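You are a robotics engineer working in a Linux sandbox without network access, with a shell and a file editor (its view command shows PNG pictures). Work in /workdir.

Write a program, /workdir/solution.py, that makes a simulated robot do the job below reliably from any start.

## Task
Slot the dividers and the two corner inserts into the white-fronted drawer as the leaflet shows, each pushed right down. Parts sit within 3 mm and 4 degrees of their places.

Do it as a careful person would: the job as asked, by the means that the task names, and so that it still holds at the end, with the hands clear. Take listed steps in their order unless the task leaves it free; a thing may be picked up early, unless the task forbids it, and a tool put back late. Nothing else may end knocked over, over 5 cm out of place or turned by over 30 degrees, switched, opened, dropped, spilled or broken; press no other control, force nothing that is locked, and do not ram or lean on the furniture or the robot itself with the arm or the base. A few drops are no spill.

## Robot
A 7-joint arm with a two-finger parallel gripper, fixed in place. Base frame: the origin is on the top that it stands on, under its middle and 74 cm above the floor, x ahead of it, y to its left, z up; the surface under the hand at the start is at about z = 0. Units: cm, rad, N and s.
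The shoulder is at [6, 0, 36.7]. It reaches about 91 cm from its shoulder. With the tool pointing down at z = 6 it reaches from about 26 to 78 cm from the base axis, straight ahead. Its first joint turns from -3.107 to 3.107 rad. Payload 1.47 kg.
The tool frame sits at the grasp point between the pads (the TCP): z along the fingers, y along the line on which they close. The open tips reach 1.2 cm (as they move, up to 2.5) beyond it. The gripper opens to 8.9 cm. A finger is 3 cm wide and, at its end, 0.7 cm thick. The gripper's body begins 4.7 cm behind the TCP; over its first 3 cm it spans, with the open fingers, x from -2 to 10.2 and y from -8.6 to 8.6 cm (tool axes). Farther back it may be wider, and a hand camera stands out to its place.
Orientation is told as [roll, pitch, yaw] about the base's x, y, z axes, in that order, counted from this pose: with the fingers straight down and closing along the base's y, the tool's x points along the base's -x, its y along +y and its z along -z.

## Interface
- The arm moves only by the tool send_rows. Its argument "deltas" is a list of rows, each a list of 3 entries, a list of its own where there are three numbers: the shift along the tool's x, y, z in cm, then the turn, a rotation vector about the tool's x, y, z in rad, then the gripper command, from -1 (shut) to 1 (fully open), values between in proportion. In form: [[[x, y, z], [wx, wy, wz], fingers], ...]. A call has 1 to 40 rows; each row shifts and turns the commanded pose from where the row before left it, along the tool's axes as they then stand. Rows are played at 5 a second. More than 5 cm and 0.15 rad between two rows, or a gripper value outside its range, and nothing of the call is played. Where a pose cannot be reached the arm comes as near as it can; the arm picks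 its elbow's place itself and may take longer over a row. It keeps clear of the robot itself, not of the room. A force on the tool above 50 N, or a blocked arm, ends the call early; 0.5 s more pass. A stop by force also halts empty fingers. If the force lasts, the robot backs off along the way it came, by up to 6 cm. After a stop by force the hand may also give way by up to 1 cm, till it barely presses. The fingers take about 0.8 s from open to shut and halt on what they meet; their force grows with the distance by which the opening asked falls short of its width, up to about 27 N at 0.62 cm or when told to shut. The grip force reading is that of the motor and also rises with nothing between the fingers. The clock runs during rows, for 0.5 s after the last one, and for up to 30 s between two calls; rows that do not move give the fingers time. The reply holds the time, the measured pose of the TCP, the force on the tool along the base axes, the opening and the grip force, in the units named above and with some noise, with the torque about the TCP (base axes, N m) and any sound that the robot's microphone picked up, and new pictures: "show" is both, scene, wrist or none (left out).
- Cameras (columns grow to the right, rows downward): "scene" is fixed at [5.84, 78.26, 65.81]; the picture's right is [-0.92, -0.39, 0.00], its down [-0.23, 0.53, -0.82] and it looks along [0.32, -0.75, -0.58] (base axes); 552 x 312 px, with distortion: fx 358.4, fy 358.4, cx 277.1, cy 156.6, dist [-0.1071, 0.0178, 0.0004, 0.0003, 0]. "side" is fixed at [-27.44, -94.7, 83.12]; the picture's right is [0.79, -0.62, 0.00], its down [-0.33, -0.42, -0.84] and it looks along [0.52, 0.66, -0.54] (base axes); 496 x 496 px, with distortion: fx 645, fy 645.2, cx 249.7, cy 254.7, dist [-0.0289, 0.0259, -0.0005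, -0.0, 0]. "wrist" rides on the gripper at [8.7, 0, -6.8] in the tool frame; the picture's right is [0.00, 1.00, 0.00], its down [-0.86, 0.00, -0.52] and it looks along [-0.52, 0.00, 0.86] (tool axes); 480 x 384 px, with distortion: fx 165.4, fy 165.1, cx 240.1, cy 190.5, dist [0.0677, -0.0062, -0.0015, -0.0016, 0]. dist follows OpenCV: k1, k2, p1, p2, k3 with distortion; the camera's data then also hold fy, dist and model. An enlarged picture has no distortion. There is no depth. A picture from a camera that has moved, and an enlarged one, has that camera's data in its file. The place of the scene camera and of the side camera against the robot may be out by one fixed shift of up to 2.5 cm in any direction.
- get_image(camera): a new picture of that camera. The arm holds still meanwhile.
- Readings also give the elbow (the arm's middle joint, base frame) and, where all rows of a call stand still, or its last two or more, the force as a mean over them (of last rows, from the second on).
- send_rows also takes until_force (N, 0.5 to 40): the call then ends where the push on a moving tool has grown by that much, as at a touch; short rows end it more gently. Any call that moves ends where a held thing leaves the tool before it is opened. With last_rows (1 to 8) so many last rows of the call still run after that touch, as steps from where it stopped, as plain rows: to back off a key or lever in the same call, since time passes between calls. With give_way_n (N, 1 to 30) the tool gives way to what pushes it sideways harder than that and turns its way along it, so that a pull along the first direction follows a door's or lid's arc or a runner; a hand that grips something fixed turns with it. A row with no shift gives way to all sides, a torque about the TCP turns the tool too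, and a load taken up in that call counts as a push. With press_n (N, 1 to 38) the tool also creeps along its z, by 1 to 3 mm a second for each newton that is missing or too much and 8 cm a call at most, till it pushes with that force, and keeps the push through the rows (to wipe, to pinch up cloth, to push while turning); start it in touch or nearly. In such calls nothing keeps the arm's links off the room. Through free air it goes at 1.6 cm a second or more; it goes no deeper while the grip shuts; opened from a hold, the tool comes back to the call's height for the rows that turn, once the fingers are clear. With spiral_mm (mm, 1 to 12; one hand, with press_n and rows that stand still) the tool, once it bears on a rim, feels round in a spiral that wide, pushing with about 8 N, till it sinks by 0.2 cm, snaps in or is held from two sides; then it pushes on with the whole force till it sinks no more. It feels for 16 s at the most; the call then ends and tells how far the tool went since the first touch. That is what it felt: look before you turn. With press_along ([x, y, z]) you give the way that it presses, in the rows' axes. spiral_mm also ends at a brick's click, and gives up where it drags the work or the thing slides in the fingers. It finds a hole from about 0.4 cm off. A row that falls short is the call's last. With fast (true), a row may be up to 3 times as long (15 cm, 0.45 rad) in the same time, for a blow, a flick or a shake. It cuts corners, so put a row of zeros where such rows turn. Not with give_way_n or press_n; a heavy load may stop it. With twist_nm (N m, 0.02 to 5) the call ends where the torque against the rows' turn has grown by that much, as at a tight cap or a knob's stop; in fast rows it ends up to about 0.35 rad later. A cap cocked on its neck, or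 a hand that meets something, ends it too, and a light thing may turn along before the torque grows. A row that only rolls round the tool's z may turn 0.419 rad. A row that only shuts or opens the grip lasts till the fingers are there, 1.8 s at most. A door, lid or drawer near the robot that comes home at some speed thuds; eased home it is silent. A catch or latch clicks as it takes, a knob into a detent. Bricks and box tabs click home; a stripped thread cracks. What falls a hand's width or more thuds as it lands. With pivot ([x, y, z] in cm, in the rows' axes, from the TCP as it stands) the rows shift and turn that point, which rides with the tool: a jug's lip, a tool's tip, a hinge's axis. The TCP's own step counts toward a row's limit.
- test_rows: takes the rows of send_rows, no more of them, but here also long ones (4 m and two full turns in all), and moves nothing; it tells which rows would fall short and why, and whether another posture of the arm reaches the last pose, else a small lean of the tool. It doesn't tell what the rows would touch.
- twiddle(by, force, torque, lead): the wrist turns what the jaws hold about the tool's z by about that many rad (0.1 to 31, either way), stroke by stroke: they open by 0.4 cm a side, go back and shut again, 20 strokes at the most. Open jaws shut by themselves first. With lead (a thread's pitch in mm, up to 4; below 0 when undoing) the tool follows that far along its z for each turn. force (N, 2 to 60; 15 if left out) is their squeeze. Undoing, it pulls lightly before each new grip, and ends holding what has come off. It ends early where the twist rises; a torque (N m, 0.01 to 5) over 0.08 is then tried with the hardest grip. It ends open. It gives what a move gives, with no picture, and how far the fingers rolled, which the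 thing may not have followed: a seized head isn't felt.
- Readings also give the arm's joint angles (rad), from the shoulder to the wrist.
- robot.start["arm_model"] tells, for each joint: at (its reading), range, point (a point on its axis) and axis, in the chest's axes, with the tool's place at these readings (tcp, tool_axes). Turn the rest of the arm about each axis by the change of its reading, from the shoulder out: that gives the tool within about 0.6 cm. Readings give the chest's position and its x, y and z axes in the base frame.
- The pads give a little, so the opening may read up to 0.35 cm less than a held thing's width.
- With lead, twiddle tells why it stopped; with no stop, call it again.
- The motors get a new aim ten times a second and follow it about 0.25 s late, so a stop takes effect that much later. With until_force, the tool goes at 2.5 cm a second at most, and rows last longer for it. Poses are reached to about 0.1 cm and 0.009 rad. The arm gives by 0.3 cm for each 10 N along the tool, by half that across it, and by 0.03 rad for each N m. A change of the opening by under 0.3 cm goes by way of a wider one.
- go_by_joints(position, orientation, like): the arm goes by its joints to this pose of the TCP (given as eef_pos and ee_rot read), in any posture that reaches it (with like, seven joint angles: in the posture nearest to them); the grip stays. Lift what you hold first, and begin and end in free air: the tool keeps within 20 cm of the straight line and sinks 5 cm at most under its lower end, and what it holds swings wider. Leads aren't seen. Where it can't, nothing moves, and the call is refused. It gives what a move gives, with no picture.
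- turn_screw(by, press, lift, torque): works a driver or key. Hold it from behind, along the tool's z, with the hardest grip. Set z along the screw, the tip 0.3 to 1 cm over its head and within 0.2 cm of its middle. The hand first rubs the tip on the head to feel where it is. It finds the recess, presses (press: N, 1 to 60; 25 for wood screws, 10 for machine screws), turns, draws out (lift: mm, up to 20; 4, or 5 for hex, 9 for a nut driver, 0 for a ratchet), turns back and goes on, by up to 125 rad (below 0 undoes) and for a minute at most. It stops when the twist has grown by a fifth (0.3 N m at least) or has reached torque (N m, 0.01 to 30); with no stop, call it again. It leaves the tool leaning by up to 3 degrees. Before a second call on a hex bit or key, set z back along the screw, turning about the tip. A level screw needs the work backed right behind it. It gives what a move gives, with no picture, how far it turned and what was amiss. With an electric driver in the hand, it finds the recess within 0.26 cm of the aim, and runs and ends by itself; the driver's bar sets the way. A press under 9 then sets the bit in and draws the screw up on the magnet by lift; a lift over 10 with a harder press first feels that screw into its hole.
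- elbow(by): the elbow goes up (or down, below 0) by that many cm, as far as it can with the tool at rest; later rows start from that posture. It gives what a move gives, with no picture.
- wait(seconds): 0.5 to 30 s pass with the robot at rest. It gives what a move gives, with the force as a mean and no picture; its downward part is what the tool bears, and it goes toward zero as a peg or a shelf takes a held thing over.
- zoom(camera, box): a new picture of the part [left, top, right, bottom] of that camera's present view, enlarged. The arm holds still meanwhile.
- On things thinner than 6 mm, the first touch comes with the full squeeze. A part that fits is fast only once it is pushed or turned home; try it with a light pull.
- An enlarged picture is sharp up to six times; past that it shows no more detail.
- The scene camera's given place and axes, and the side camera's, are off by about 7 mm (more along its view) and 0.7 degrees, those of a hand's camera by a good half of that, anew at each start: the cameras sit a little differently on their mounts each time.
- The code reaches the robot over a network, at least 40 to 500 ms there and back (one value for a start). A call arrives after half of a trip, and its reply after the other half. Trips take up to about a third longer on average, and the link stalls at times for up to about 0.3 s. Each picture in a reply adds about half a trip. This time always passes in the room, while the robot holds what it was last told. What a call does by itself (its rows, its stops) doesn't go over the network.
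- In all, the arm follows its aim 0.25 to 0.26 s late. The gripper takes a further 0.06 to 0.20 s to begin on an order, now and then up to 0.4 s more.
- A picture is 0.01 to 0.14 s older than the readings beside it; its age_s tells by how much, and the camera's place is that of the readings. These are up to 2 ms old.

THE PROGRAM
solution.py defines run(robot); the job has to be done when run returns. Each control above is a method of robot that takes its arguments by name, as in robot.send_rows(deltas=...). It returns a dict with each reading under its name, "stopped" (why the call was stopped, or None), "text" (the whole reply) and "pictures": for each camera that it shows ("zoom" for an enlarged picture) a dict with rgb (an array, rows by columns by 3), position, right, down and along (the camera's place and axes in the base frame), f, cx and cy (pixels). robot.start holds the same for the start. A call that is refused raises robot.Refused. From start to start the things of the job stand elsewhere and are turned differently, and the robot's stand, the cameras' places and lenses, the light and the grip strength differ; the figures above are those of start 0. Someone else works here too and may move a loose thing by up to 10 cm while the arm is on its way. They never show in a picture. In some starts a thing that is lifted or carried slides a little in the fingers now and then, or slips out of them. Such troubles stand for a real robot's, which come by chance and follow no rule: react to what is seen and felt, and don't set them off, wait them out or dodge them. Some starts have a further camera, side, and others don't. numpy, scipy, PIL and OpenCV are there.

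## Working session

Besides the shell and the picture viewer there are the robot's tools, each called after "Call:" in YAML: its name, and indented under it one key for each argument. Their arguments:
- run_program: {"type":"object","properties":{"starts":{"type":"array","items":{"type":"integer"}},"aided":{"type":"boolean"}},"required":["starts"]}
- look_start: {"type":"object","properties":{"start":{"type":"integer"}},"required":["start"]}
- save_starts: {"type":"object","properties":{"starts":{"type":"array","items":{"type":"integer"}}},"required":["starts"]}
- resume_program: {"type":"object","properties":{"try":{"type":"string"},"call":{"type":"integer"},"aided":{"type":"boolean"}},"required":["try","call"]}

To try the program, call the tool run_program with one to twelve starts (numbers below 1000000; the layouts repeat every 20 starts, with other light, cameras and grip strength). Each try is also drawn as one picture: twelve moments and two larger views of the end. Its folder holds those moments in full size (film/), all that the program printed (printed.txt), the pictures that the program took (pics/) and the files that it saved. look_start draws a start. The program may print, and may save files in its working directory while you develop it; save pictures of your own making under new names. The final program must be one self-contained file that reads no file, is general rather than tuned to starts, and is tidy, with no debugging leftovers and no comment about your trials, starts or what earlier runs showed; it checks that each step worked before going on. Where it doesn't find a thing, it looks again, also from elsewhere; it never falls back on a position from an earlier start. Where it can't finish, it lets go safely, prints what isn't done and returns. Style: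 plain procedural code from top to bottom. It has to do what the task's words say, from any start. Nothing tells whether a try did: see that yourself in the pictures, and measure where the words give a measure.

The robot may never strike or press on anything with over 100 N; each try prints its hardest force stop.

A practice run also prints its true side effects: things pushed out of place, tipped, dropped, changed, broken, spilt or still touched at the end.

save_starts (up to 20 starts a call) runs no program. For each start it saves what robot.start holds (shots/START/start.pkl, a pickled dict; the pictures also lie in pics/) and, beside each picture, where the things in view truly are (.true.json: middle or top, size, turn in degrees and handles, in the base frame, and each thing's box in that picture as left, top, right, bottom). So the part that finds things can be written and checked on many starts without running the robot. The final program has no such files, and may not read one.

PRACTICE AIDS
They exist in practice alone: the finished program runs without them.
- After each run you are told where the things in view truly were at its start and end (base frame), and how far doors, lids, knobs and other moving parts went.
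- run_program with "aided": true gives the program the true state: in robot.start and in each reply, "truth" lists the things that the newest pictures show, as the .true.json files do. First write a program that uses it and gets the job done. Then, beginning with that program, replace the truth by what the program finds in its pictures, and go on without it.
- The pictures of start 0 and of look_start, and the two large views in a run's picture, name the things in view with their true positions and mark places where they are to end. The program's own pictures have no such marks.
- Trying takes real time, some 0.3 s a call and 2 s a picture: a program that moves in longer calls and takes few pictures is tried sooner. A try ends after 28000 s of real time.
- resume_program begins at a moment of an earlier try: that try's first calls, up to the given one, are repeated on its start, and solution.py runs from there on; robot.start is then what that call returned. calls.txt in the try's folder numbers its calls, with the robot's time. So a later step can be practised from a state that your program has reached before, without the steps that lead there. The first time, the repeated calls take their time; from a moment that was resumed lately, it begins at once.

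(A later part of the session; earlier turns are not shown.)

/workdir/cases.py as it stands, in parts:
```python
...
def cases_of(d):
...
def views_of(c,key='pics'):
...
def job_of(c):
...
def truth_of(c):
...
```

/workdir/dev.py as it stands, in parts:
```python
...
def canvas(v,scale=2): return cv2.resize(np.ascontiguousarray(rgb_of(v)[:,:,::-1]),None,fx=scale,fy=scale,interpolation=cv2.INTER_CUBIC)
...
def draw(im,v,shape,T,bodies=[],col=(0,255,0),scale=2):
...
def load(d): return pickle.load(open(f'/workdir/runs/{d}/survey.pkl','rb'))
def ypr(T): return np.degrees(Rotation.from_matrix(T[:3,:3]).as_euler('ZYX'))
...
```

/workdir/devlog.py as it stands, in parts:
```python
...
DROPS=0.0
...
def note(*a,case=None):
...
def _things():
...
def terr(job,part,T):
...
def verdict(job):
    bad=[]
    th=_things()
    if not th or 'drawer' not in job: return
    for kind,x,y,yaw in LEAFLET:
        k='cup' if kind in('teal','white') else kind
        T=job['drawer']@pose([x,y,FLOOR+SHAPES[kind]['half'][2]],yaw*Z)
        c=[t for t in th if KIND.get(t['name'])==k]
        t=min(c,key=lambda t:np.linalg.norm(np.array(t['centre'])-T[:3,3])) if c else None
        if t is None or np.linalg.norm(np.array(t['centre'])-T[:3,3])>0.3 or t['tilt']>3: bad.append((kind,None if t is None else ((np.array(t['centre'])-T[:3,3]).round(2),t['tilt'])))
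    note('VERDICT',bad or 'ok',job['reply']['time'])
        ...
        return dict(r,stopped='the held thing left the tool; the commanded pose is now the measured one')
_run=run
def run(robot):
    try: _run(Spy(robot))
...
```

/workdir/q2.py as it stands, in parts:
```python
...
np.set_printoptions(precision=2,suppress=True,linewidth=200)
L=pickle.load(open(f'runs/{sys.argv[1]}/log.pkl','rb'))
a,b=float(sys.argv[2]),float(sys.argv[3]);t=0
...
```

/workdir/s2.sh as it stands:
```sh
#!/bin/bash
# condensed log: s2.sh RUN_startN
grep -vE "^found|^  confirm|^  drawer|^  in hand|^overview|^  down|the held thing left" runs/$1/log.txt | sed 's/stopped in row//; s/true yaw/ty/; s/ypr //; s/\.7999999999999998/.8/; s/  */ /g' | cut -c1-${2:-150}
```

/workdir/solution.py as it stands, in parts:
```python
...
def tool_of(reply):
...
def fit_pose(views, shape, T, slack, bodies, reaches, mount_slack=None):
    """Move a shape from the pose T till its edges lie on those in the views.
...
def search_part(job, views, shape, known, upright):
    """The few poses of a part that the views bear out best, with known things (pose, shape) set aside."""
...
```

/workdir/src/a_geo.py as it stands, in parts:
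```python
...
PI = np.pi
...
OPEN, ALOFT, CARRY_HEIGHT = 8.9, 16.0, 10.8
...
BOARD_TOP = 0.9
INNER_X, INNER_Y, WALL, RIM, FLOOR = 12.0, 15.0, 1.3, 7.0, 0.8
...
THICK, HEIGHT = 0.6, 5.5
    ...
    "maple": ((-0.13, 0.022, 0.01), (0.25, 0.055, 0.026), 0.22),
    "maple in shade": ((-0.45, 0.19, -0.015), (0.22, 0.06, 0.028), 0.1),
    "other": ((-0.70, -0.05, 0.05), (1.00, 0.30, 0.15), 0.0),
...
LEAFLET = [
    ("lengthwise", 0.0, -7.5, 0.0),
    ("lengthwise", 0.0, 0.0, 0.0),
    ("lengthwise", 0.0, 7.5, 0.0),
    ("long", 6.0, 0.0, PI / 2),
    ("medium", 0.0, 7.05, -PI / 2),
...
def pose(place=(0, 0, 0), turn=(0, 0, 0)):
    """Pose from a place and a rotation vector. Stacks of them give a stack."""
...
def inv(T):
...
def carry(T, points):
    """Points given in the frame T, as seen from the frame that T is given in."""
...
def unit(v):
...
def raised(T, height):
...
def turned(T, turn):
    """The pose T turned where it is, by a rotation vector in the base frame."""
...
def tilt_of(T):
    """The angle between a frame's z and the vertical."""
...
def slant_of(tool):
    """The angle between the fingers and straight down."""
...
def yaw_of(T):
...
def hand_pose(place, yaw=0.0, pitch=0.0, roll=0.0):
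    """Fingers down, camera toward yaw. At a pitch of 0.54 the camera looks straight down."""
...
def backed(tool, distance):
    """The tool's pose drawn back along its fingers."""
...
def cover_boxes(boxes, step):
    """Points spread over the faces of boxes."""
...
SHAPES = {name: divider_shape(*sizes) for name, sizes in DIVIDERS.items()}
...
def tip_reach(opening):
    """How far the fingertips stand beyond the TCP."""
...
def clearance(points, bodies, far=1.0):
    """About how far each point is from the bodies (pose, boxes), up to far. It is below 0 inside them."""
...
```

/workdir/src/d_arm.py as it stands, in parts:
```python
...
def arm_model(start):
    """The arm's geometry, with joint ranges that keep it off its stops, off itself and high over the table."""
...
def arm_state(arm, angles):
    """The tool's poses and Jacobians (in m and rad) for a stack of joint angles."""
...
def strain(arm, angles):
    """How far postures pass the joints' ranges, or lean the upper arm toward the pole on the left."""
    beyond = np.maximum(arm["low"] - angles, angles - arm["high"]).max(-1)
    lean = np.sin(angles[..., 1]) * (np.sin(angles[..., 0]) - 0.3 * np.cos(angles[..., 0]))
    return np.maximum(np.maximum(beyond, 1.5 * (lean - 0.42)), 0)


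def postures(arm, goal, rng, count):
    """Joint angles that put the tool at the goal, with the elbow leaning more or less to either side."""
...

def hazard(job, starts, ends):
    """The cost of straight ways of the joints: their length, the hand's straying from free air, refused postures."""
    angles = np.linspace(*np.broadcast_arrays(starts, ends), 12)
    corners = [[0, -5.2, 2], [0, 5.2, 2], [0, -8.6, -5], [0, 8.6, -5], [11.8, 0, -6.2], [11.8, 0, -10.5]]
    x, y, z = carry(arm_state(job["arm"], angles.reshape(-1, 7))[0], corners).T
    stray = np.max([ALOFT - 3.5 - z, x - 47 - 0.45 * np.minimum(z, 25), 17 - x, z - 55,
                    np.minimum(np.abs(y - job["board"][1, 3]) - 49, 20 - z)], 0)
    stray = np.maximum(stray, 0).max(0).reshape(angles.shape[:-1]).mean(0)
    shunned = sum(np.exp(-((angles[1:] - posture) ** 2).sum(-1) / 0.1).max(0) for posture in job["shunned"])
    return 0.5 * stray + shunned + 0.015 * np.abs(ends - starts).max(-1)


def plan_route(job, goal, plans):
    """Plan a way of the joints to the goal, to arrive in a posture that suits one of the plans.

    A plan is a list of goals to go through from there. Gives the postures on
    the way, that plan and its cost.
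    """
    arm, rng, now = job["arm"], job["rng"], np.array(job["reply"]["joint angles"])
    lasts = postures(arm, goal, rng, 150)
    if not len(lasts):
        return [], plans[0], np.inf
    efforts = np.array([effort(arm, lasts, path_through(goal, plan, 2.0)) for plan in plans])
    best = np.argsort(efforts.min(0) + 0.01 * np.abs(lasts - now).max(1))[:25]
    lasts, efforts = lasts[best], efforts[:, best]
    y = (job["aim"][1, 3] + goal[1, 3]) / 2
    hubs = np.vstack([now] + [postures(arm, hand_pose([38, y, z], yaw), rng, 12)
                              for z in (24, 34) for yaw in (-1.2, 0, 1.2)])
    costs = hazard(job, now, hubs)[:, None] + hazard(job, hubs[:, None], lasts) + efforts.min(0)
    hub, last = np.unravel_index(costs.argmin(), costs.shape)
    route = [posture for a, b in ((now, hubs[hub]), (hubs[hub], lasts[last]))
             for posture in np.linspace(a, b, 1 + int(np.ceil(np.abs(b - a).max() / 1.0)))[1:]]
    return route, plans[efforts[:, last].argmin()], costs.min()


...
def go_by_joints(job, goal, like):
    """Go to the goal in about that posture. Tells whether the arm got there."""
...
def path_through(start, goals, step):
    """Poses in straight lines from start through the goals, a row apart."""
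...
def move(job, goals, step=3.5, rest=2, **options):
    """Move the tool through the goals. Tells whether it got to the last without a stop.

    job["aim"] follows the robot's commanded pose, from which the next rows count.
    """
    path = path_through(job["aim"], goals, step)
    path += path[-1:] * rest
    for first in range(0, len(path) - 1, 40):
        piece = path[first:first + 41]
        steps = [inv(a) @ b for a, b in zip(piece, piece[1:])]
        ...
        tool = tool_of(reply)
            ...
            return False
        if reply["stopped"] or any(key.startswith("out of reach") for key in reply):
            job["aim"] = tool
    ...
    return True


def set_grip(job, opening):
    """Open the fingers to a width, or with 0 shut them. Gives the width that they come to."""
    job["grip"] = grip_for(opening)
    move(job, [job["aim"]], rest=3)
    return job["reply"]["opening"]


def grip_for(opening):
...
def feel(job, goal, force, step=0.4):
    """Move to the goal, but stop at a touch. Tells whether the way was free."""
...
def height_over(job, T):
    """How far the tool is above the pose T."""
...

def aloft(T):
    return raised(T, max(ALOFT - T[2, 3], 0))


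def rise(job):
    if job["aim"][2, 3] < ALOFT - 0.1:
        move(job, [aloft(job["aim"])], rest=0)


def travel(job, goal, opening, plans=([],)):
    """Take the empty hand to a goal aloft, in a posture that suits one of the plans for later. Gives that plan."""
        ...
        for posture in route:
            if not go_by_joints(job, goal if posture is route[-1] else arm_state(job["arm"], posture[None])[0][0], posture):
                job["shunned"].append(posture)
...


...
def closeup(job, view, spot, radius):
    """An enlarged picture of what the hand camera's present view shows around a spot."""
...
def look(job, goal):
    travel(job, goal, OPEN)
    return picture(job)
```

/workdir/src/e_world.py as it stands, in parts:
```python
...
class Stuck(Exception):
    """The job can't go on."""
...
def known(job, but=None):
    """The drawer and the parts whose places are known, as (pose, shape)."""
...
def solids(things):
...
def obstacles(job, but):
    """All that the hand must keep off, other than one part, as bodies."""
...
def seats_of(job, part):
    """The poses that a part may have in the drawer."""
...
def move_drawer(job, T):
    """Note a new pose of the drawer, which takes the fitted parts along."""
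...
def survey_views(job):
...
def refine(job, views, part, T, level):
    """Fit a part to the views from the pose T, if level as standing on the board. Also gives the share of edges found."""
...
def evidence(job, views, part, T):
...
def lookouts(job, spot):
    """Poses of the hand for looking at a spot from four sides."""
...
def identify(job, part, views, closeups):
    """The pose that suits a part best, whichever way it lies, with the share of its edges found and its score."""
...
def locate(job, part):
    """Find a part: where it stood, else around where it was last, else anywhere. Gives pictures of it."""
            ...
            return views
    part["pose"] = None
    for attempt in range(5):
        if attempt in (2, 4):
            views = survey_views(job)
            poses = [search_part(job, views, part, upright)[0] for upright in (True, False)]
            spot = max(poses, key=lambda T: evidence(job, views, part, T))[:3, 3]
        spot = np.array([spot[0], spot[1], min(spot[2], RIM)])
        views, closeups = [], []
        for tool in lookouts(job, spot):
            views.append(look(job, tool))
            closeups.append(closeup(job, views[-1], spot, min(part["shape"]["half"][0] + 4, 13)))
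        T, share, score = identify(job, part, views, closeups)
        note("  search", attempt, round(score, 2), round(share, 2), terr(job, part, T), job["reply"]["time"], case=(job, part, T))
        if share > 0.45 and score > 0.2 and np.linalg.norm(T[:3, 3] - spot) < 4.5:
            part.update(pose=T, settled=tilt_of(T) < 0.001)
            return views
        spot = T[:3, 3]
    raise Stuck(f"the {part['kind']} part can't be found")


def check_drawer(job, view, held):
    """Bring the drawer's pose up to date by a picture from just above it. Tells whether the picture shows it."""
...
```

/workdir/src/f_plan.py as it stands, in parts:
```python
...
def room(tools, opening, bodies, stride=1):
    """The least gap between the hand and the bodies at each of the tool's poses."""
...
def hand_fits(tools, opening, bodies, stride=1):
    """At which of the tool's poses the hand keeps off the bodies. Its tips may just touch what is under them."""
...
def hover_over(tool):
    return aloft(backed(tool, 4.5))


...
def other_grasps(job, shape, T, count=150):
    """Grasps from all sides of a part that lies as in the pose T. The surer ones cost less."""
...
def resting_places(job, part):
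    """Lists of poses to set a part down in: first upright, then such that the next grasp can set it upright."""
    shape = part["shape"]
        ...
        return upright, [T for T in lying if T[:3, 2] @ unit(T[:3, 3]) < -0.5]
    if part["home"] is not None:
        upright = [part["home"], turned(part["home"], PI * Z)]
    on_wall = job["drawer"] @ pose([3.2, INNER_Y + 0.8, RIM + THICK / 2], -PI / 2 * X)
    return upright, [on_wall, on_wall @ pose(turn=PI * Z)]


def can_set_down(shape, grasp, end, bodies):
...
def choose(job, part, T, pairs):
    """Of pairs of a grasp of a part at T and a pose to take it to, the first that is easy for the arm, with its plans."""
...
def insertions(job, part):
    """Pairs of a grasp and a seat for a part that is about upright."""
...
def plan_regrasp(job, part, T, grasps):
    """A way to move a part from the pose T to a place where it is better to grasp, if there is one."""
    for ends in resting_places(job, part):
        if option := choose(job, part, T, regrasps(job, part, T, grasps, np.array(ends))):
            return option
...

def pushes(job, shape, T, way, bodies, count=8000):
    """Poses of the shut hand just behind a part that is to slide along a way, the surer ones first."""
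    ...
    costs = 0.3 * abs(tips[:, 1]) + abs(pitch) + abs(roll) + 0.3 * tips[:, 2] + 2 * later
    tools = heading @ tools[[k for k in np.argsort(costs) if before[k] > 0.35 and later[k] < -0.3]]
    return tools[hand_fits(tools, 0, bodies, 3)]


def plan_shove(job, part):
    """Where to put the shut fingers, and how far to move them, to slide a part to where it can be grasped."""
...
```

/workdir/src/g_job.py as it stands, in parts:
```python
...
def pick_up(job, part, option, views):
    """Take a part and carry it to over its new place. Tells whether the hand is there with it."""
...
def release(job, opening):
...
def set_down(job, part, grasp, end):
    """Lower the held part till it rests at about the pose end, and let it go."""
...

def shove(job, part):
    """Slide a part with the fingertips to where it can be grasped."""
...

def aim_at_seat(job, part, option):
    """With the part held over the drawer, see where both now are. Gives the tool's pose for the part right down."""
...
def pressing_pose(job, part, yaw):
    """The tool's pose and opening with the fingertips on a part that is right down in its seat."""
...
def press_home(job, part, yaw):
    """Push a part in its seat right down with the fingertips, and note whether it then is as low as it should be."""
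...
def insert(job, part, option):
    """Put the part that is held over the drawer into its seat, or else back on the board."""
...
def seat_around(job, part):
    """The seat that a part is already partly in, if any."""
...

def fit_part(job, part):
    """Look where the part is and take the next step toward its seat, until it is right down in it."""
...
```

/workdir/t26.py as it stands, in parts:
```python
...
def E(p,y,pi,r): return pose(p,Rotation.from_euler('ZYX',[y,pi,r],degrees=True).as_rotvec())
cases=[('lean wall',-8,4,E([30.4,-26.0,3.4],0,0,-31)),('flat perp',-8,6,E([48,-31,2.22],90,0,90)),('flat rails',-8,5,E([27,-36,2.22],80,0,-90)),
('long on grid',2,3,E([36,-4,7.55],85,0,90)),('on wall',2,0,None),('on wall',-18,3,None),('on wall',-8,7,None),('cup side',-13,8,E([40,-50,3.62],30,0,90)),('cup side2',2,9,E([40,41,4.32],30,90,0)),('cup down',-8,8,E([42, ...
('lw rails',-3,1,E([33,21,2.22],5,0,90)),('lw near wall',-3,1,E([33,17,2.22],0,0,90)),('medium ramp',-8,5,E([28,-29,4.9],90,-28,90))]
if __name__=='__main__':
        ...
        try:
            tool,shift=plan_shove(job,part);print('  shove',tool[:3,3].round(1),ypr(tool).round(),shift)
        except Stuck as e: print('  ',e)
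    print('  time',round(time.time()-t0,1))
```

```bash
cd /workdir && python3 - <<'E'
def sub(f,*pairs):
    s=open(f).read()
    for a,b in pairs:
        assert s.count(a)==1,(f,a,s.count(a))
        s=s.replace(a,b)
    open(f,'w').write(s)
def cut(f,a,b,new):
    s=open(f).read();i=s.index(a);j=s.index(b,i) if b else len(s)
    open(f,'w').write(s[:i]+new+s[j:])
sub('src/a_geo.py',('''((-0.45, 0.19, -0.015), (0.22, 0.06, 0.028), 0.1)''','''((-0.42, 0.19, -0.02), (0.22, 0.05, 0.028), 0.03)'''))
sub('src/d_arm.py',
('''def hazard(job, starts, ends):''','''def free_height(job):
    """The height at which the empty hand clears all parts. One that has gone astray may stick up a good way."""
    tops = [(15 if "drawer" in job else 0) if part["pose"] is None else carry(part["pose"], part["shape"]["points"])[:, 2].max()
            for part in job["parts"]]
    return max(ALOFT, max(tops) + 5.5)


def at_least(height, T):
    return raised(T, max(height - T[2, 3], 0))


def hazard(job, starts, ends):'''),
("np.max([ALOFT - 3.5 - z,","np.max([free_height(job) - 3.5 - z,"),
('''    """Plan a way of the joints to the goal, to arrive in a posture that suits one of the plans.

    A plan is a list of goals to go through from there. Gives the postures on
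    the way, that plan and its cost.
    """
    arm, rng, now = job["arm"], job["rng"], np.array(job["reply"]["joint angles"])
    lasts = postures(arm, goal, rng, 150)
''','''    """Plan a way of the joints to free air at or above the goal, to arrive in a posture that suits one of the plans.

    A plan is a list of goals to go through from there. Gives the postures on
    the way, that plan and its cost.
    """
    arm, rng, now = job["arm"], job["rng"], np.array(job["reply"]["joint angles"])
    goal = at_least(free_height(job), goal)
    lasts = postures(arm, goal, rng, 150)
'''),
("for z in (24, 34) for yaw","for z in (free_height(job) + 8, 34) for yaw"),
('''def aloft(T):
    return raised(T, max(ALOFT - T[2, 3], 0))


def rise(job):
    if job["aim"][2, 3] < ALOFT - 0.1:
        move(job, [aloft(job["aim"])], rest=0)
''','''def rise(job):
    if job["aim"][2, 3] < free_height(job) - 0.1:
        move(job, [at_least(free_height(job), job["aim"])], rest=0)
'''),
('''            if not go_by_joints(job, goal if posture is route[-1] else arm_state(job["arm"], posture[None])[0][0], posture):''',
'''            if not go_by_joints(job, arm_state(job["arm"], posture[None])[0][0], posture):'''),
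('''    job["grip"] = grip_for(opening)
    move(job, [goal], rest=3)
    return plan''','''    job["grip"] = grip_for(opening)
    move(job, [at_least(free_height(job), goal), goal], rest=3)
    return plan'''),
('''    travel(job, goal, OPEN)
''','''    travel(job, at_least(free_height(job), goal), OPEN)
'''),
('''        if reply["stopped"] or any(key.startswith("out of reach") for key in reply):''',
'''        if reply["stopped"] or "press_n" in options or any(key.startswith("out of reach") for key in reply):'''),
("or lean the upper arm toward the pole on the left","or lean the upper arm far to the left"),
)
cut('src/e_world.py','    part["pose"] = None\n    for attempt','def check_drawer','''    part["pose"] = None
    for attempt in range(7):
        spot = np.array([spot[0], spot[1], min(spot[2], RIM)])
        views, closeups = [], []
        for tool in lookouts(job, spot):
            views.append(look(job, tool))
            closeups.append(closeup(job, views[-1], spot, min(part["shape"]["half"][0] + 4, 13)))
        T, share, score = identify(job, part, views, closeups)
        note("  search", attempt, round(score, 2), round(share, 2), terr(job, part, T), job["reply"]["time"], case=(job, part, T))
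        if min(share, score) > 0.3 and share + score > 1.0 - 0.04 * attempt and np.linalg.norm(T[:3, 3] - spot) < 4.5:
            part.update(pose=T, settled=tilt_of(T) < 0.001)
            return views
        if score < 0.35 or attempt % 3 == 2:
            views += survey_views(job)
            T = max((search_part(job, views, part, upright)[0] for upright in (True, False)),
                    key=lambda T: evidence(job, views, part, T))
        spot = T[:3, 3]
    raise Stuck(f"the {part['kind']} part can't be found")


''')
sub('src/f_plan.py',("return aloft(backed(tool, 4.5))","return at_least(ALOFT, backed(tool, 4.5))"),
('''    """Lists of poses to set a part down in: first upright, then such that the next grasp can set it upright."""''',
'''    """Lists of poses to set a part down in: first upright, then such that further grasps can set it upright."""'''),
('''    if part["home"] is not None:
        upright = [part["home"], turned(part["home"], PI * Z)]
    on_wall = job["drawer"] @ pose([3.2, INNER_Y + 0.8, RIM + THICK / 2], -PI / 2 * X)
    return upright, [on_wall, on_wall @ pose(turn=PI * Z)]
''','''    if part["home"] is not None:
        upright = [part["home"], turned(part["home"], PI * Z)]
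    on_wall = job["drawer"] @ pose([3.2, INNER_Y + 0.8, RIM + THICK / 2], -PI / 2 * X)
    toppling = [job["board"] @ pose([-0.8, y, 2.9], turn * X) for y in (25, 28, 31) for turn in (-2.25, 2.25)]
    return upright, [on_wall, on_wall @ pose(turn=PI * Z)], toppling
'''),
('''    for ends in resting_places(job, part):
        if option :=''','''    for ends in resting_places(job, part)[:3 if tilt_of(T) > 2 else 2]:
        if option :='''))
cut('src/f_plan.py','def plan_shove',None,'''def drags(job, shape, T, way, count=600):
    """Poses of the shut hand with its tips on top of a part that is to slide along a way, the surer ones first."""
    rng, points = job["rng"], carry(T, cover_boxes(shape["boxes"], 0.4))
    spots = (points[rng.integers(len(points), size=count)] + rng.normal(0, 0.5, (count, 3))) * [1, 1, 0]
    tools = hand_pose(spots, np.arctan2(way[1], way[0]) + rng.integers(4, size=count) * PI / 2)
    under = np.all(np.abs(carry(inv(tools), points)[..., :2]) < [1.5, 0.7], -1)
    tops = np.where(under, points[:, 2], 0).max(1)
    touching = under & (points[:, 2] > tops[:, None] - 0.1)
    off = touching @ (points - T[:3, 3]) / np.maximum(touching.sum(1), 1)[:, None]
    costs = np.abs(off @ np.cross(Z, way)) + 0.3 * np.abs(off @ way - 1) - 0.5 * np.log(touching.sum(1) + 1)
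    tools[:, 2, 3] = tops + tip_reach(0)
    return tools[[k for k in np.argsort(costs) if touching[k].sum() > 3]]


def slides(job, part):
    """Shifts by which a part can slide on the board, the shorter ones first."""
    T, bodies = part["pose"], obstacles(job, part)
    points = carry(raised(T, 0.1), part["shape"]["points"])
    angles = [yaw + k * PI / 2 for yaw in (yaw_of(job["drawer"]), yaw_of(T)) for k in range(4)]
    angles = angles[:4] if abs(np.sin(2 * (angles[4] - angles[0]))) < 0.05 else angles
    for distance in np.arange(2.5, 20, 1.5):
        for angle in angles:
            way = np.array([np.cos(angle), np.sin(angle), 0])
            path = pose(np.outer(np.arange(0, distance + 0.1, 0.5), way))
            path[:, 2, 3] = np.minimum(np.arange(len(path)) * 0.12, 0.9) * (abs(T[2, 1]) > 0.9)
            clashes = (clearance(carry(path, points), bodies) < -0.1).sum(1)
            x, y, _ = (inv(job["board"]) @ path[-1] @ T)[:3, 3]
            if clashes.max() <= clashes[0] + 4 and abs(x + 0.8) < 16.5 and abs(y) < 42:
                yield distance * way


def plan_slide(job, part, shift, drag):
    """Where to put the shut fingers to push or drag a part by a shift, if they have room."""
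    shape, T, bodies = part["shape"], part["pose"], obstacles(job, part)
    tools = drags(job, shape, T, unit(shift)) if drag else pushes(job, shape, T, unit(shift))
    for tool in tools[hand_fits(tools, 0, bodies, 3)][:30] if len(tools) else []:
        stroke = path_through(hover_over(tool), [backed(tool, 4.5), tool, pose(shift + 0.7 * unit(shift)) @ tool], 1.0)
        if hand_fits(stroke, 0, bodies).all() and plan_route(job, stroke[0], [stroke])[2] < 2:
            return dict(tool=tool, shift=shift + 0.7 * unit(shift), drag=drag)
    return None


def plan_shove(job, part):
    """A way to slide a part to where it can be grasped. Pushing is surer than dragging, and any slide better than none."""
    T, shifts = part["pose"], list(slides(job, part))
    grasps, helpful = other_grasps(job, part["shape"], T), []
    for shift in shifts:
        if all(unit(shift) @ unit(other) < 0.999 for other in helpful) and plan_regrasp(job, part, pose(shift) @ T, grasps):
            helpful.append(shift)
            if option := plan_slide(job, part, shift, False):
                return option
    helpful.sort(key=lambda shift: np.linalg.norm(shift) + 12 * abs(unit(shift) @ T[:3, 1]))
    tries = [(shift, True) for shift in helpful]
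    tries += [(shifts[k], drag) for k in job["rng"].permutation(len(shifts))[:8] for drag in (False, True)]
    return next(filter(None, (plan_slide(job, part, *each) for each in tries)), None)
''')
sub('src/f_plan.py',("def pushes(job, shape, T, way, bodies, count=8000)","def pushes(job, shape, T, way, count=8000)"),
('''    tools = heading @ tools[[k for k in np.argsort(costs) if before[k] > 0.35 and later[k] < -0.3]]
    return tools[hand_fits(tools, 0, bodies, 3)]''','''    return heading @ tools[[k for k in np.argsort(costs) if before[k] > 0.35 and later[k] < -0.3]]'''))
cut('src/g_job.py','def shove','def aim_at_seat','''def shove(job, part, tool, shift, drag):
    """Slide a part with the fingertips: push it from behind, or bear lightly on its top and drag it."""
    note("  SHOVE", "drag" if drag else "push", tool[:3, 3], np.degrees(slant_of(tool)).round(), shift)
    travel(job, hover_over(tool), 0, [[tool, pose(shift) @ tool]])
    if move(job, [backed(tool, 4.5)], 2, rest=1):
        free = feel(job, backed(tool, -0.8 * drag), 2.5, 0.4)
        start = job["aim"]
        if drag and not free and abs(height_over(job, tool)) < 0.6:
            move(job, [pose(shift) @ start], 0.5, press_n=3)
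        elif free and not drag:
            feel(job, pose(shift) @ start, 8, 0.5)
            move(job, [pose(-0.4 * unit(shift)) @ job["aim"]], rest=0)
        part["pose"] = pose((job["aim"] - start)[:3, 3]) @ part["pose"]
        note("  shoved", (job["aim"] - start)[:3, 3], job["reply"]["force"])
    move(job, [backed(job["aim"], 4.5)], 2, rest=0)
    part["settled"] = False


''')
cut('src/g_job.py','def fit_part',None,'''def press_again(job, part, seat):
    """Bring the hand from elsewhere to a part that is in its seat, and push the part right down."""
    part["pose"] = seat
    yaw = yaw_of(seat) + PI * (seat[:3, 0] @ ((job["drawer"] - seat)[:3, 3] + X) < 0)
    top, opening = pressing_pose(job, part, yaw)
    travel(job, raised(top, 7), opening, [[top]])
    press_home(job, part, yaw)


def fit_part(job, part):
    """Look where the part is and take the next step toward its seat, until it is right down in it."""
    pressed = False
    for _ in range(24):
        note(part["kind"], job["reply"]["time"])
        views = locate(job, part)
        seat = None if pressed else seat_around(job, part)
        pressed = seat is not None
        if pressed:
            press_again(job, part, seat)
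        elif option := choose(job, part, part["pose"], insertions(job, part)):
            if pick_up(job, part, option, views):
                insert(job, part, option)
        elif option := plan_regrasp(job, part, part["pose"], other_grasps(job, part["shape"], part["pose"])):
            note("  REGRASP")
            if pick_up(job, part, option, views):
                set_down(job, part, option, option["end"])
        elif option := plan_shove(job, part):
            shove(job, part, **option)
        else:
            note("  NO PLAN")
            part["settled"] = False
        if part["fitted"]:
            return
    raise Stuck(f"the {part['kind']} part can't be brought into its place")


def next_part(job, kind):
    """Of the parts of a kind that have no seat yet, the one nearest the drawer."""
    loose = [part for part in job["parts"] if part["kind"] == kind and part["seat"] is None]
    return min(loose, key=lambda part: np.inf if part["pose"] is None else abs((part["pose"] - job["drawer"])[1, 3]))


def inspect(job):
    """Look at the filled drawer. Feel for each part that doesn't seem right down in its seat, and fit it anew if need be."""
    views = [look(job, job["drawer"] @ hand_pose([x, y, 18], 0, 0.4)) for x, y in ((-3, 9), (3, 4), (3, -4), (-3, -9))]
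    T, share = fit_pose(views, SHAPES["drawer"], job["drawer"], [0.5, 0.5, 0, 0, 0, 0.03], solids(known(job)[1:]), [6, 3, 2])
    if share > 0.4:
        move_drawer(job, T)
    for part in job["parts"]:
        seat = min(seats_of(job, part), key=lambda seat: np.abs(seat - part["pose"]).sum())
        T, share = refine(job, views, part, seat, False)
        rise = (carry(T, part["shape"]["points"]) - carry(seat, part["shape"]["points"]))[:, 2].max()
        note("  inspect", part["kind"], round(share, 2), round(rise, 2))
        if share < 0.25 or rise > 0.3:
            press_again(job, part, seat)
            if not part["fitted"]:
                fit_part(job, part)


def withdraw(job):
    """Lower what the hand may still hold till it rests, let go, and lift the hand clear."""
    if job["grip"] == -1 and job["reply"]["opening"] > 0.25:
        feel(job, raised(job["aim"], BOARD_TOP + 2 - job["aim"][2, 3]), 4)
        release(job, job["reply"]["opening"] + 1.2)
    move(job, [at_least(free_height(job) + 8, job["aim"])])


def run(robot):
    parts = [dict(kind=kind, shape=SHAPES[kind], pose=None, home=None, seat=None, settled=False, fitted=False)
             for kind, *_ in LEAFLET]
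    job = dict(robot=robot, reply=robot.start, aim=tool_of(robot.start), grip=1.0, arm=arm_model(robot.start), parts=parts,
               mount=np.eye(4), board=pose([34, -8, BOARD_TOP]), rng=np.random.default_rng(0), shunned=[])
    try:
        survey(job)
        for kind, *seat in LEAFLET:
            part = next_part(job, kind)
            part["seat"] = seat
            fit_part(job, part)
        inspect(job)
    except (Stuck, robot.Refused) as reason:
        note("STUCK", reason)
        print(f"Stopped: {reason}. Not fitted: {', '.join(part['kind'] for part in parts if not part['fitted']) or 'none'}.")
    withdraw(job)
    note("end", verdict(job))
''')
sub('devlog.py',("    th=_things()\n","    if 'drawer' in job:\n        for y in (0,): look(job,job['drawer']@hand_pose([0,y,26],0,0.4))\n    th=_things()\n"),
("_run=run\n",'''RESUME=None
if RESUME:
    import base64
    def survey(job):
        c=_pk.loads(base64.b64decode(RESUME));job.update({k:c[k] for k in('drawer','board','maple','mount')})
        for p,q in zip(job['parts'],c['parts']): p.update(q);p.setdefault('seat',None)
        part=job['parts'][c['index']];part.update(pose=c['T'],settled=False);job['grip']=-1 if job['reply']['opening']<1 else 1
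        fit_part(job,part);raise Stuck('resumed part done')
_run=run
'''))
sub('t26.py',("            tool,shift=plan_shove(job,part);print('  shove',tool[:3,3].round(1),ypr(tool).round(),shift)\n","            o=plan_shove(job,part);print('  shove',o and (o['tool'][:3,3].round(1),ypr(o['tool']).round(),o['shift'],o['drag']))\n"),
("('medium ramp'","('lw by wall',-3,0,E([33.7,14.2,3.68],0,0,0)),('lw lean wall',-3,0,E([33.6,14.95,3.46],0,0,30)),('lw flat by wall',-3,0,E([33.6,16.5,1.75],0,0,-79)),('lw wedged',-3,0,E([33.6,16.0,1.9],0,0,76)),('upside down',-3,4,E([28,-31,3.68],0,0,180)),('medium ramp'"))
E
cat > mk.sh <<'E'
#!/bin/bash
# usage: mk.sh [drop probability] [run case-number to resume]
cd /workdir; cat src/*.py devlog.py | sed "s/^DROPS=0.0/DROPS=${1:-0.0}/" > solution.py
if [ -n "$2" ]; then python3 - $2 $3 <<'P'
import pickle,base64,sys
L=pickle.load(open(f'runs/{sys.argv[1]}/log.pkl','rb'));n=0;cases=[]
for r in L:
    if r['call']=='case': cases.append((n,r))
    elif r['call']!='note': n+=1
n,c=cases[int(sys.argv[2])];print('case after about',n,'calls, time',c['time'])
s=open('solution.py').read().replace('RESUME=None','RESUME=%r'%base64.b64encode(pickle.dumps(c)));open('solution.py','w').write(s)
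P
fi
python3 -c "import solution" && wc -l solution.py
E
export OMP_NUM_THREADS=1; (timeout 550 python3 t26.py lw > o1.txt 2>&1 & (timeout 200 python3 t26.py upside; timeout 300 python3 t26.py 'lean wall') > o2.txt 2>&1; wait); cat o1.txt o2.txt
```

```text
== lw rails lengthwise clear -0.0
  grasp [ 4.8  1.9 -0. ] 5.5 7.3 slant 0.0 tip [37.77 21.42  1.95] yaw 5.0 -> end [37.5 12.8  8.2] [180.   0.  90.] slant 0.0 cost 0.16 34
  time 2.7
== lw near wall lengthwise clear -0.15
  shove (array([19.5, 17.1,  4.6]), array([-90.,   0., 180.]), array([6.2, 0. , 0. ]), False)
  time 9.6
== lw by wall lengthwise clear 0.01
  shove (array([34.7, 14.8,  8.9]), array([  0.,   0., 180.]), array([6.2, 0. , 0. ]), True)
  time 10.2
== lw lean wall lengthwise clear 0.01
  shove (array([20. , 17. ,  4.6]), array([ 90.,   0., 180.]), array([6.2, 0. , 0. ]), False)
  time 3.0
== lw flat by wall lengthwise clear 0.01
  shove (array([20. , 17. ,  4.4]), array([ 90.,   0., 180.]), array([7.7, 0. , 0. ]), False)
  time 5.5
== lw wedged lengthwise clear -0.14
  shove (array([20.1, 17. ,  3.7]), array([ 90.,  14., 180.]), array([7.7, 0. , 0. ]), False)
  time 6.3
== upside down medium clear 0.01
  grasp [ 0.5 -0.  -2.4] 0.6 3.4 slant 0.0 tip [ 28.45 -31.     3.62] yaw 0.0 -> end [33.5 22.   3.8] [  0.   0. 129.] slant 51.0 cost 0.47 30
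  time 5.6
== lean wall medium clear -0.03
  shove (array([ 20.8, -27.3,   5.2]), array([ 90.,   0., 180.]), array([13.7,  0. ,  0. ]), False)
  time 7.0
== lw lean wall lengthwise clear 0.01
  shove (array([20. , 17. ,  4.6]), array([ 90.,   0., 180.]), array([6.2, 0. , 0. ]), False)
  time 3.0
```

```bash
cd /workdir && ./mk.sh 0 017_start24 1; grep -nE " 21[0-3]\.[0-9]" runs/017_start24/calls.txt | head; head -5 runs/017_start24/calls.txt; grep -E " 12[45]\.[0-9]" runs/017_start24/calls.txt
```

```text
case after about 102 calls, time 212.8
1628 solution.py
99:99 211.2 s go_by_joints
100:100 212.8 s send_rows
101:101 213.0 s get_image
102:102 213.4 s zoom
1 3.6 s go_by_joints
2 5.1 s go_by_joints
3 6.6 s send_rows
4 6.9 s get_image
5 12.7 s go_by_joints
54 124.9 s send_rows
55 125.8 s send_rows
```

Call:
resume_program:
  try: "017_start24"
  call: 102
  aided: true

```text
start 24: the program ran to its end; ended at 4656 s after 1985 calls; force stops 1, the hardest at 50 N; side effects: none; picture: runs/018_start24/film.png
truly, at the start (base frame, cm): lengthwise divider middle [33.5, 19.8, 3.7], turned 0.0 degrees; lengthwise divider middle [33.5, 25.0, 3.7], turned 0.0 degrees; lengthwise divider middle [33.5, 30.2, 3.7], turned 0.0 degrees; long cross divider middle [33.5, -25.8, 3.7], turned 0.0 degrees; medium cross divider middle [26.7, -31.0, 3.7], turned 0.0 degrees; medium cross divider middle [26.7, -36.2, 3.7], turned 0.0 degrees; short cross divider middle [44.0, -31.0, 3.7], turned 0.0 degrees; short cross divider middle [44.0, -36.2, 3.7], turned 0.0 degrees; corner insert middle [38.5, 37.2, 4.0], turned 0.0 degrees; corner insert middle [38.5, -43.2, 4.0], turned 0.0 degrees; maple drawer box middle [33.5, -3.0, 5.0], turned -90.0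 degrees; drawer job board middle [33.5, -3.0, 1.0], turned -90.0 degrees; drawer leaflet middle [61.8, -3.0, 13.3], turned -90.0 degrees
truly, at the end (base frame, cm): lengthwise divider middle [34.3, -10.5, 4.5], turned 180.0 degrees; lengthwise divider middle [33.5, 25.4, 3.6], turned 0.0 degrees; lengthwise divider middle [33.5, 30.2, 3.7], turned 0.0 degrees; long cross divider middle [33.5, -25.8, 3.7], turned 0.0 degrees; medium cross divider middle [26.7, -31.0, 3.7], turned 0.0 degrees; medium cross divider middle [26.7, -36.2, 3.7], turned 0.0 degrees; short cross divider middle [44.0, -31.0, 3.7], turned 0.0 degrees; short cross divider middle [44.0, -36.2, 3.7], turned 0.0 degrees; corner insert middle [38.5, 37.2, 4.0], turned 0.0 degrees; corner insert middle [38.5, -43.2, 4.0], turned 0.0 degrees; maple drawer box middle [33.5, -3.0, 5.0], turned -90.0 degrees; drawer job board middle [33.5, -3.0, 1.0], turned -90.0 degrees; drawer leaflet middle [61.8, -3.0, 13.3], turned -90.0 degrees
Stopped: resumed part done. Not fitted: lengthwise, lengthwise, long, medium, medium, short, short, teal, white.
```

```bash
cd /workdir; ./s2.sh 018_start24 140 | grep -vE "refused|^(length|long|medium|short|teal|white)" | head -120
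```

```text
 search 0 0.72 0.6 at [33.8 13.7 3.8] [ 0 0 -7] err [ 0.03 -0.35 0.07] ty 0 tilt 0 245.4
 SHOVE drag [35.17 15.15 8.96] 0.0 [6.2 0. 0. ]
 shoved [ 6.3 -0. 0. ] [-2.1, 0.5, 3.5]
 search 0 0.47 0.62 at [34. 13.8 3.8] [-180 0 -6] err [ 0.13 -0.39 0.06] ty 0 tilt 0 330.9
 search 1 0.28 0.6 at [33.9 13.5 3.8] [-180 0 1] err [ 0.02 -0.74 0.07] ty 0 tilt 0 390.6
 search 2 0.75 0.61 at [33.9 13.7 3.8] [-180 0 8] err [ 0.04 -0.47 0.07] ty 0 tilt 0 535.1
 SHOVE drag [33.46 14.78 8.92] 0.0 [6.2 0. 0. ]
 shoved [ 6.32 -0.05 -0. ] [-0.6, 0.6, 2.1]
 search 0 0.51 0.49 at [35. 13.8 3.7] [ 0 0 -7] err [ 1.06 -0.4 0. ] ty 0 tilt 0 621.6
 search 1 0.84 0.78 at [33.9 14.1 3.7] [-180 0 0] err [ 0.04 -0.09 -0.02] ty 0 tilt 0 684.2
 SHOVE drag [35.42 14.79 8.86] 0.0 [6.2 0. 0. ]
 shoved [ 6.23 0.07 -0.77] [-1.1, 0.7, 2.6]
 search 0 0.34 0.62 at [35.3 13.3 5.2] [-180 0 172] err [ 0.01 -0.58 1.54] ty 0 tilt 6 772.7
 search 1 0.38 0.6 at [35.4 13.4 5.2] [180 0 171] err [ 0.12 -0.48 1.5 ] ty 0 tilt 6 896.0
 SHOVE drag [36.17 13.3 10.4 ] 0.0 [3.2 0. 0. ]
 ! send_rows 937.8 [36.13, 13.29, 10.36] F [0.3, 0.3, -0.2] op 0.0 14: the force on the tool passed its limit at 50 N (the [] []
 shoved [ 3.27 -0.03 -0.01] [0.5, 0.0, 1.2]
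 search 0 0.48 0.66 at [35.4 13.4 5.2] [ 0 0 -170] err [ 0.07 -0.46 1.5 ] ty 0 tilt 6 975.8
 SHOVE drag [36.49 12.75 10.4 ] 0.0 [6.2 0. 0. ]
 shoved [ 6.29 -0.01 -0.02] [0.1, 0.4, 0.2]
 search 0 0.43 0.67 at [35.5 13.4 5.2] [ 0 0 -170] err [ 0.15 -0.48 1.49] ty 0 tilt 6 1061.7
 search 1 0.42 0.58 at [35.5 13.4 5.2] [ 0 0 -170] err [ 0.16 -0.47 1.53] ty 0 tilt 6 1114.5
 SHOVE drag [35.46 13.62 10.42] 0.0 [-0. 6.2 0. ]
 shoved [ 0.05 6.25 -1.56] [0.1, -0.7, 0.6]
 search 0 0.0 0.46 at [35.3 13.6 3.3] [-1 2 7] err [-0.02 -0.32 -0.4 ] ty 0 tilt 6 1201.3
 search 1 0.45 0.64 at [35.5 13.4 5.2] [ 0 0 -170] err [ 0.15 -0.49 1.5 ] ty 0 tilt 6 1334.3
 SHOVE drag [36.56 12.89 10.39] 0.0 [4.7 0. 0. ]
 shoved [ 4.71 -0.05 -0.02] [0.0, -0.6, 0.2]
 search 0 0.5 0.62 at [35.4 13.4 5.2] [180 0 170] err [ 0.08 -0.45 1.5 ] ty 0 tilt 6 1419.4
 search 1 0.44 0.59 at [35.4 13.7 5.2] [ 0 0 -176] err [ 0.07 -0.17 1.53] ty 0 tilt 6 1471.7
 SHOVE drag [35.34 13.72 10.42] 0.0 [-0. 3.2 0. ]
 shoved [-0.03 3.25 -0.99] [0.2, 0.4, -0.2]
 search 0 0.75 0.7 at [35.4 13.9 3.8] [-180 0 -6] err [ 0.08 -0.05 0.07] ty 0 tilt 6 1564.3
 SHOVE drag [37.95 14.79 6.62] 0.0 [4.7 0. 0. ]
 shoved [0. 0. 0.] [-0.2, -0.3, 0.1]
 search 0 0.4 0.61 at [35.5 13.4 5.2] [ 0 0 -171] err [ 0.15 -0.54 1.55] ty 0 tilt 6 1645.1
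 SHOVE drag [35.68 12.66 10.44] 0.0 [-0. 7.7 0. ]
 shoved [ 0. 7.66 -1.83] [0.4, -0.6, 0.6]
 search 0 0.83 0.71 at [35.4 13.9 3.8] [0 0 5] err [ 0.07 -0.03 0.09] ty 0 tilt 6 1742.0
 search 1 0.43 0.59 at [35.5 13.4 5.2] [-180 0 171] err [ 0.16 -0.53 1.47] ty 0 tilt 6 1808.8
 SHOVE drag [35.43 13.65 10.36] 0.0 [-0. 9.2 0. ]
 shoved [-0.03 9.12 -2.55] [0.3, -0.7, -0.2]
 search 0 0.82 0.66 at [35.4 13.8 3.8] [-180 0 -6] err [ 0.06 -0.06 0.12] ty 0 tilt 6 1893.7
 search 1 0.44 0.63 at [35.5 13.4 5.2] [ 0 0 -171] err [ 0.15 -0.51 1.5 ] ty 0 tilt 6 1949.7
 SHOVE drag [36.24 13.25 10.39] 0.0 [3.2 0. 0. ]
 shoved [ 3.24 0.03 -0. ] [-1.5, 1.1, 2.8]
 search 0 0.5 0.61 at [35.3 13.4 5.2] [180 0 170] err [ 0.04 -0.47 1.47] ty 0 tilt 6 2037.8
 SHOVE drag [35.17 13.35 10.37] 0.0 [-0. 6.2 0. ]
 shoved [ 0.02 6.21 -1.49] [0.5, 0.4, 0.2]
 search 0 0.48 0.52 at [35.4 13.7 5.3] [180 0 176] err [ 0.1 -0.16 1.56] ty 0 tilt 6 2128.3
 search 1 0.4 0.62 at [35.5 13.4 5.2] [-180 0 171] err [ 0.16 -0.5 1.53] ty 0 tilt 6 2188.8
 SHOVE drag [35.1 12.63 10.42] 0.0 [-0. 3.2 0. ]
 shoved [ 0.04 3.28 -0.67] [-0.1, 1.6, 0.1]
 search 0 0.75 0.68 at [35.4 13.9 3.8] [0 0 6] err [ 0.07 -0.04 0.13] ty 0 tilt 6 2272.9
 SHOVE drag [34.08 15.29 9.02] 0.0 [4.7 0. 0. ]
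 shoved [ 4.73 -0.02 -0.04] [-1.6, 1.1, 3.6]
 search 0 0.39 0.61 at [36.8 13.4 5.2] [ 0 0 -171] err [-0.02 -0.51 1.51] ty 0 tilt 6 2353.2
 SHOVE drag [36.77 13.09 10.4 ] 0.0 [-0. 10.7 0. ]
 shoved [-0. 10.85 -2.71] [-0.5, -1.2, -0.3]
 search 0 0.87 0.66 at [36.8 13.9 3.8] [0 0 7] err [ 0.01 -0.04 0.11] ty 0 tilt 6 2431.7
 search 1 0.38 0.62 at [36.9 13.4 5.2] [ 0 0 -171] err [ 0.05 -0.53 1.53] ty 0 tilt 6 2480.7
 SHOVE drag [36.88 13. 10.42] 0.0 [-0. 4.7 0. ]
 shoved [-0.03 4.72 -1.17] [0.4, -0.6, -0.7]
 search 0 0.81 0.71 at [36.8 13.9 3.8] [0 0 7] err [-0. -0.04 0.1 ] ty 0 tilt 6 2563.7
 SHOVE push [23.25 15.09 7.84] 0.0 [3.2 0. 0. ]
 shoved [2.8 0. 0. ] [-0.7, -0.1, 0.3]
 search 0 0.32 0.45 at [39.5 13.7 4.4] [2 5 9] err [ 0.02 -0.2 0.74] ty 0 tilt 7 2632.7
 search 1 0.18 0.37 at [39.6 13.4 3.7] [1 0 0] err [ 0.12 -0.51 -0.02] ty 0 tilt 7 2762.9
 search 2 0.39 0.5 at [39.6 13.5 5.2] [ 0 0 -169] err [ 0.12 -0.43 1.53] ty 0 tilt 7 2883.4
 search 3 0.27 0.56 at [39.5 13.4 5.2] [ 0 0 -172] err [-0.01 -0.54 1.52] ty 0 tilt 7 3002.1
 search 4 0.41 0.42 at [39.5 13.7 3.9] [-179 -1 -9] err [ 0.05 -0.16 0.16] ty 0 tilt 7 3123.9
 search 5 0.3 0.51 at [39.7 13.4 5.1] [-180 0 171] err [ 0.15 -0.51 1.41] ty 0 tilt 7 3168.3
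 SHOVE push [53.62 13.56 9.84] 1.0 [-3.2 -0. 0. ]
 shoved [-2.8 -0. 0. ] [0.6, 0.1, -0.3]
 search 0 0.3 0.41 at [39.6 13.6 4.4] [-178 -4 -8] err [ 0.06 -0.27 0.74] ty 0 tilt 7 3262.2
 search 1 0.31 0.36 at [39.5 13.6 4.4] [-178 -4 -7] err [ 0.03 -0.28 0.66] ty 0 tilt 7 3396.5
 search 2 0.29 0.41 at [39.5 13.7 4.5] [2 4 9] err [ 0.01 -0.24 0.82] ty 0 tilt 7 3518.4
 search 3 0.29 0.56 at [39.6 13.4 5.3] [-180 0 171] err [ 0.14 -0.52 1.56] ty 0 tilt 7 3631.0
 search 4 0.39 0.51 at [39.6 13.6 5.2] [-180 0 167] err [ 0.06 -0.3 1.52] ty 0 tilt 7 3754.7
 SHOVE drag [39.64 12.58 10.4 ] 0.0 [-0. 7.7 0. ]
 shoved [ 0.06 7.69 -1.66] [0.5, -0.1, 0.2]
 search 0 0.85 0.72 at [39.6 13.9 3.8] [-180 0 -7] err [ 0.08 -0.01 0.08] ty 0 tilt 7 3837.7
 search 1 0.38 0.44 at [39.5 13.8 4.2] [-179 -3 -9] err [ 0.01 -0.12 0.48] ty 0 tilt 7 3899.4
 search 2 0.34 0.58 at [39.7 13.4 5.2] [ 0 0 -171] err [ 0.16 -0.52 1.52] ty 0 tilt 7 3948.7
 SHOVE drag [39.58 13.29 10.41] 0.0 [-0. 10.7 0. ]
 shoved [-0. 10.83 -2.71] [-0.2, -0.4, -0.5]
 search 0 0.88 0.69 at [39.6 13.9 3.8] [0 0 7] err [ 0.08 -0.01 0.07] ty 0 tilt 7 4035.7
 search 1 0.35 0.44 at [39.5 13.7 4.4] [-178 -4 -9] err [ 0.02 -0.2 0.7 ] ty 0 tilt 7 4093.6
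 search 2 0.28 0.57 at [39.6 13.4 5.3] [-180 0 171] err [ 0.14 -0.52 1.55] ty 0 tilt 7 4226.1
 search 3 0.42 0.77 at [33.5 25.3 3.7] [180 0 9] err [ 0.01 -0.08 0.01] ty 0 tilt 9 4356.9
 search 4 0.91 0.71 at [39.6 13.9 3.8] [-180 0 -8] err [0.11 0. 0.13] ty 0 tilt 7 4418.1
 search 5 0.61 0.45 at [39.6 13.5 3.7] [-180 0 0] err [ 0.1 -0.35 -0.02] ty 0 tilt 7 4484.5
 REGRASP
 hover 0.46 4519.5 slant 0.0 grasp [-10.04 0. 2.46] 0.6 3.4 to [33.53 19.78 3.68]
 ! send_rows 4543.0 [23.41, 19.65, 9.47] F [-0.1, -0.2, 0.0] op 0.64 24: the arm was blocked (arm near the robot's body); th [] []
 set down 3.38 0.64
 search 0 0.89 0.84 at [33.3 19.8 3.8] [0 0 0] err [ 0.09 -0.03 0.06] ty -180 tilt 0 4577.3
 hover 0.11 4611.7 slant 0.0 grasp [0. 0. 2.05] 0.6 1.8 to [ 34.35 -10.53 4.48]
 entry 0 2.5 1.69 [-0.02, -0.04, 0.0]
 pressed -0.03 4643.3
STUCK resumed part done
VERDICT [('lengthwise', (array([-0.05, -7.47, 0.02]), 0)), ('lengthwise', (array([ -0.06, -14.97, 0.02]), 0)), ('long', (array([ -6.85, -22.
end None
```

```bash
cd /workdir && python3 - <<'E'
from cases import *
C=cases_of('018_start24');print(len(C))
keep=[0,3,5,7,16,29,31,33,35,41]
C=[C[i] for i in keep];pickle.dump(C,open('cases018.pkl','wb'));TT={}
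for i,c in enumerate(C):
    job,part=job_of(c);t=min(truth_of(c),key=lambda t:t['centre'][1])
    TT[i]=[pose(t['centre'],np.radians(t['tilt'])*X)];V=views_of(c)
    print(i,t['centre'],t['tilt'],'true',evidence(job,V,part,TT[i][0]).round(2),'found',evidence(job,V,part,c['T']).round(2),ypr(c['T']).round())
pickle.dump(TT,open('cases018_true.pkl','wb'))
c=C[3];V=views_of(c);job,part=job_of(c);ims=[]
for v in V[1::2]:
    im=canvas(v,1.6);draw(im,v,part['shape'],c['T'],solids(known(job,part)),scale=1.6);ims.append(im)
cv2.imwrite('v/a.png',np.vstack([np.hstack(ims[:2]),np.hstack(ims[2:])]))
for d in ('018_start24','017_start24'):
    for r in pickle.load(open(f'runs/{d}/log.pkl','rb')):
        if 'blocked' in (r.get('stopped') or ''): print(r['eef_pos'],r['ee_rot'],r['joint angles'],r['elbow'])
E
```

```text
50
0 [33.8, 14.1, 3.7] 0 true 0.76 found 0.72 [-0.  0. -7.]
1 [33.9, 14.2, 3.7] 0 true 0.71 found 0.75 [-180.   -0.    8.]
2 [33.9, 14.2, 3.7] 0 true 0.73 found 0.84 [-180.    0.    0.]
3 [35.3, 13.9, 3.7] 6 true 0.71 found 0.38 [180.   0. 171.]
4 [35.3, 13.9, 3.7] 6 true 0.72 found 0.4 [  -0.    0. -171.]
5 [39.5, 13.9, 3.7] 7 true 0.75 found 0.32 [2. 5. 9.]
6 [39.5, 13.9, 3.7] 7 true 0.78 found 0.39 [  -0.   -0. -169.]
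7 [39.5, 13.9, 3.7] 7 true 0.78 found 0.41 [-179.   -1.   -9.]
8 [39.5, 13.9, 3.7] 7 true 0.78 found 0.3 [-178.   -4.   -8.]
9 [39.5, 13.9, 3.7] 7 true 0.79 found 0.38 [-179.   -3.   -9.]
[23.41, 19.65, 9.47] [-0.002, -0.002, -3.14] [-0.169, -0.063, 1.1, 2.969, 0.284, 0.209, 0.649] [7.08, 4.69, 66.22]
[28.39, -8.18, 9.63] [-0.002, 0.0, -1.571] [-0.997, -0.134, 0.799, 3.04, 0.459, 0.22, -2.222] [8.8, 2.33, 65.93]
[28.38, -8.18, 9.54] [0.0, 0.0, -1.571] [-0.998, -0.131, 0.799, 3.04, 0.454, 0.215, -2.218] [9.17, 1.97, 66.14]
```

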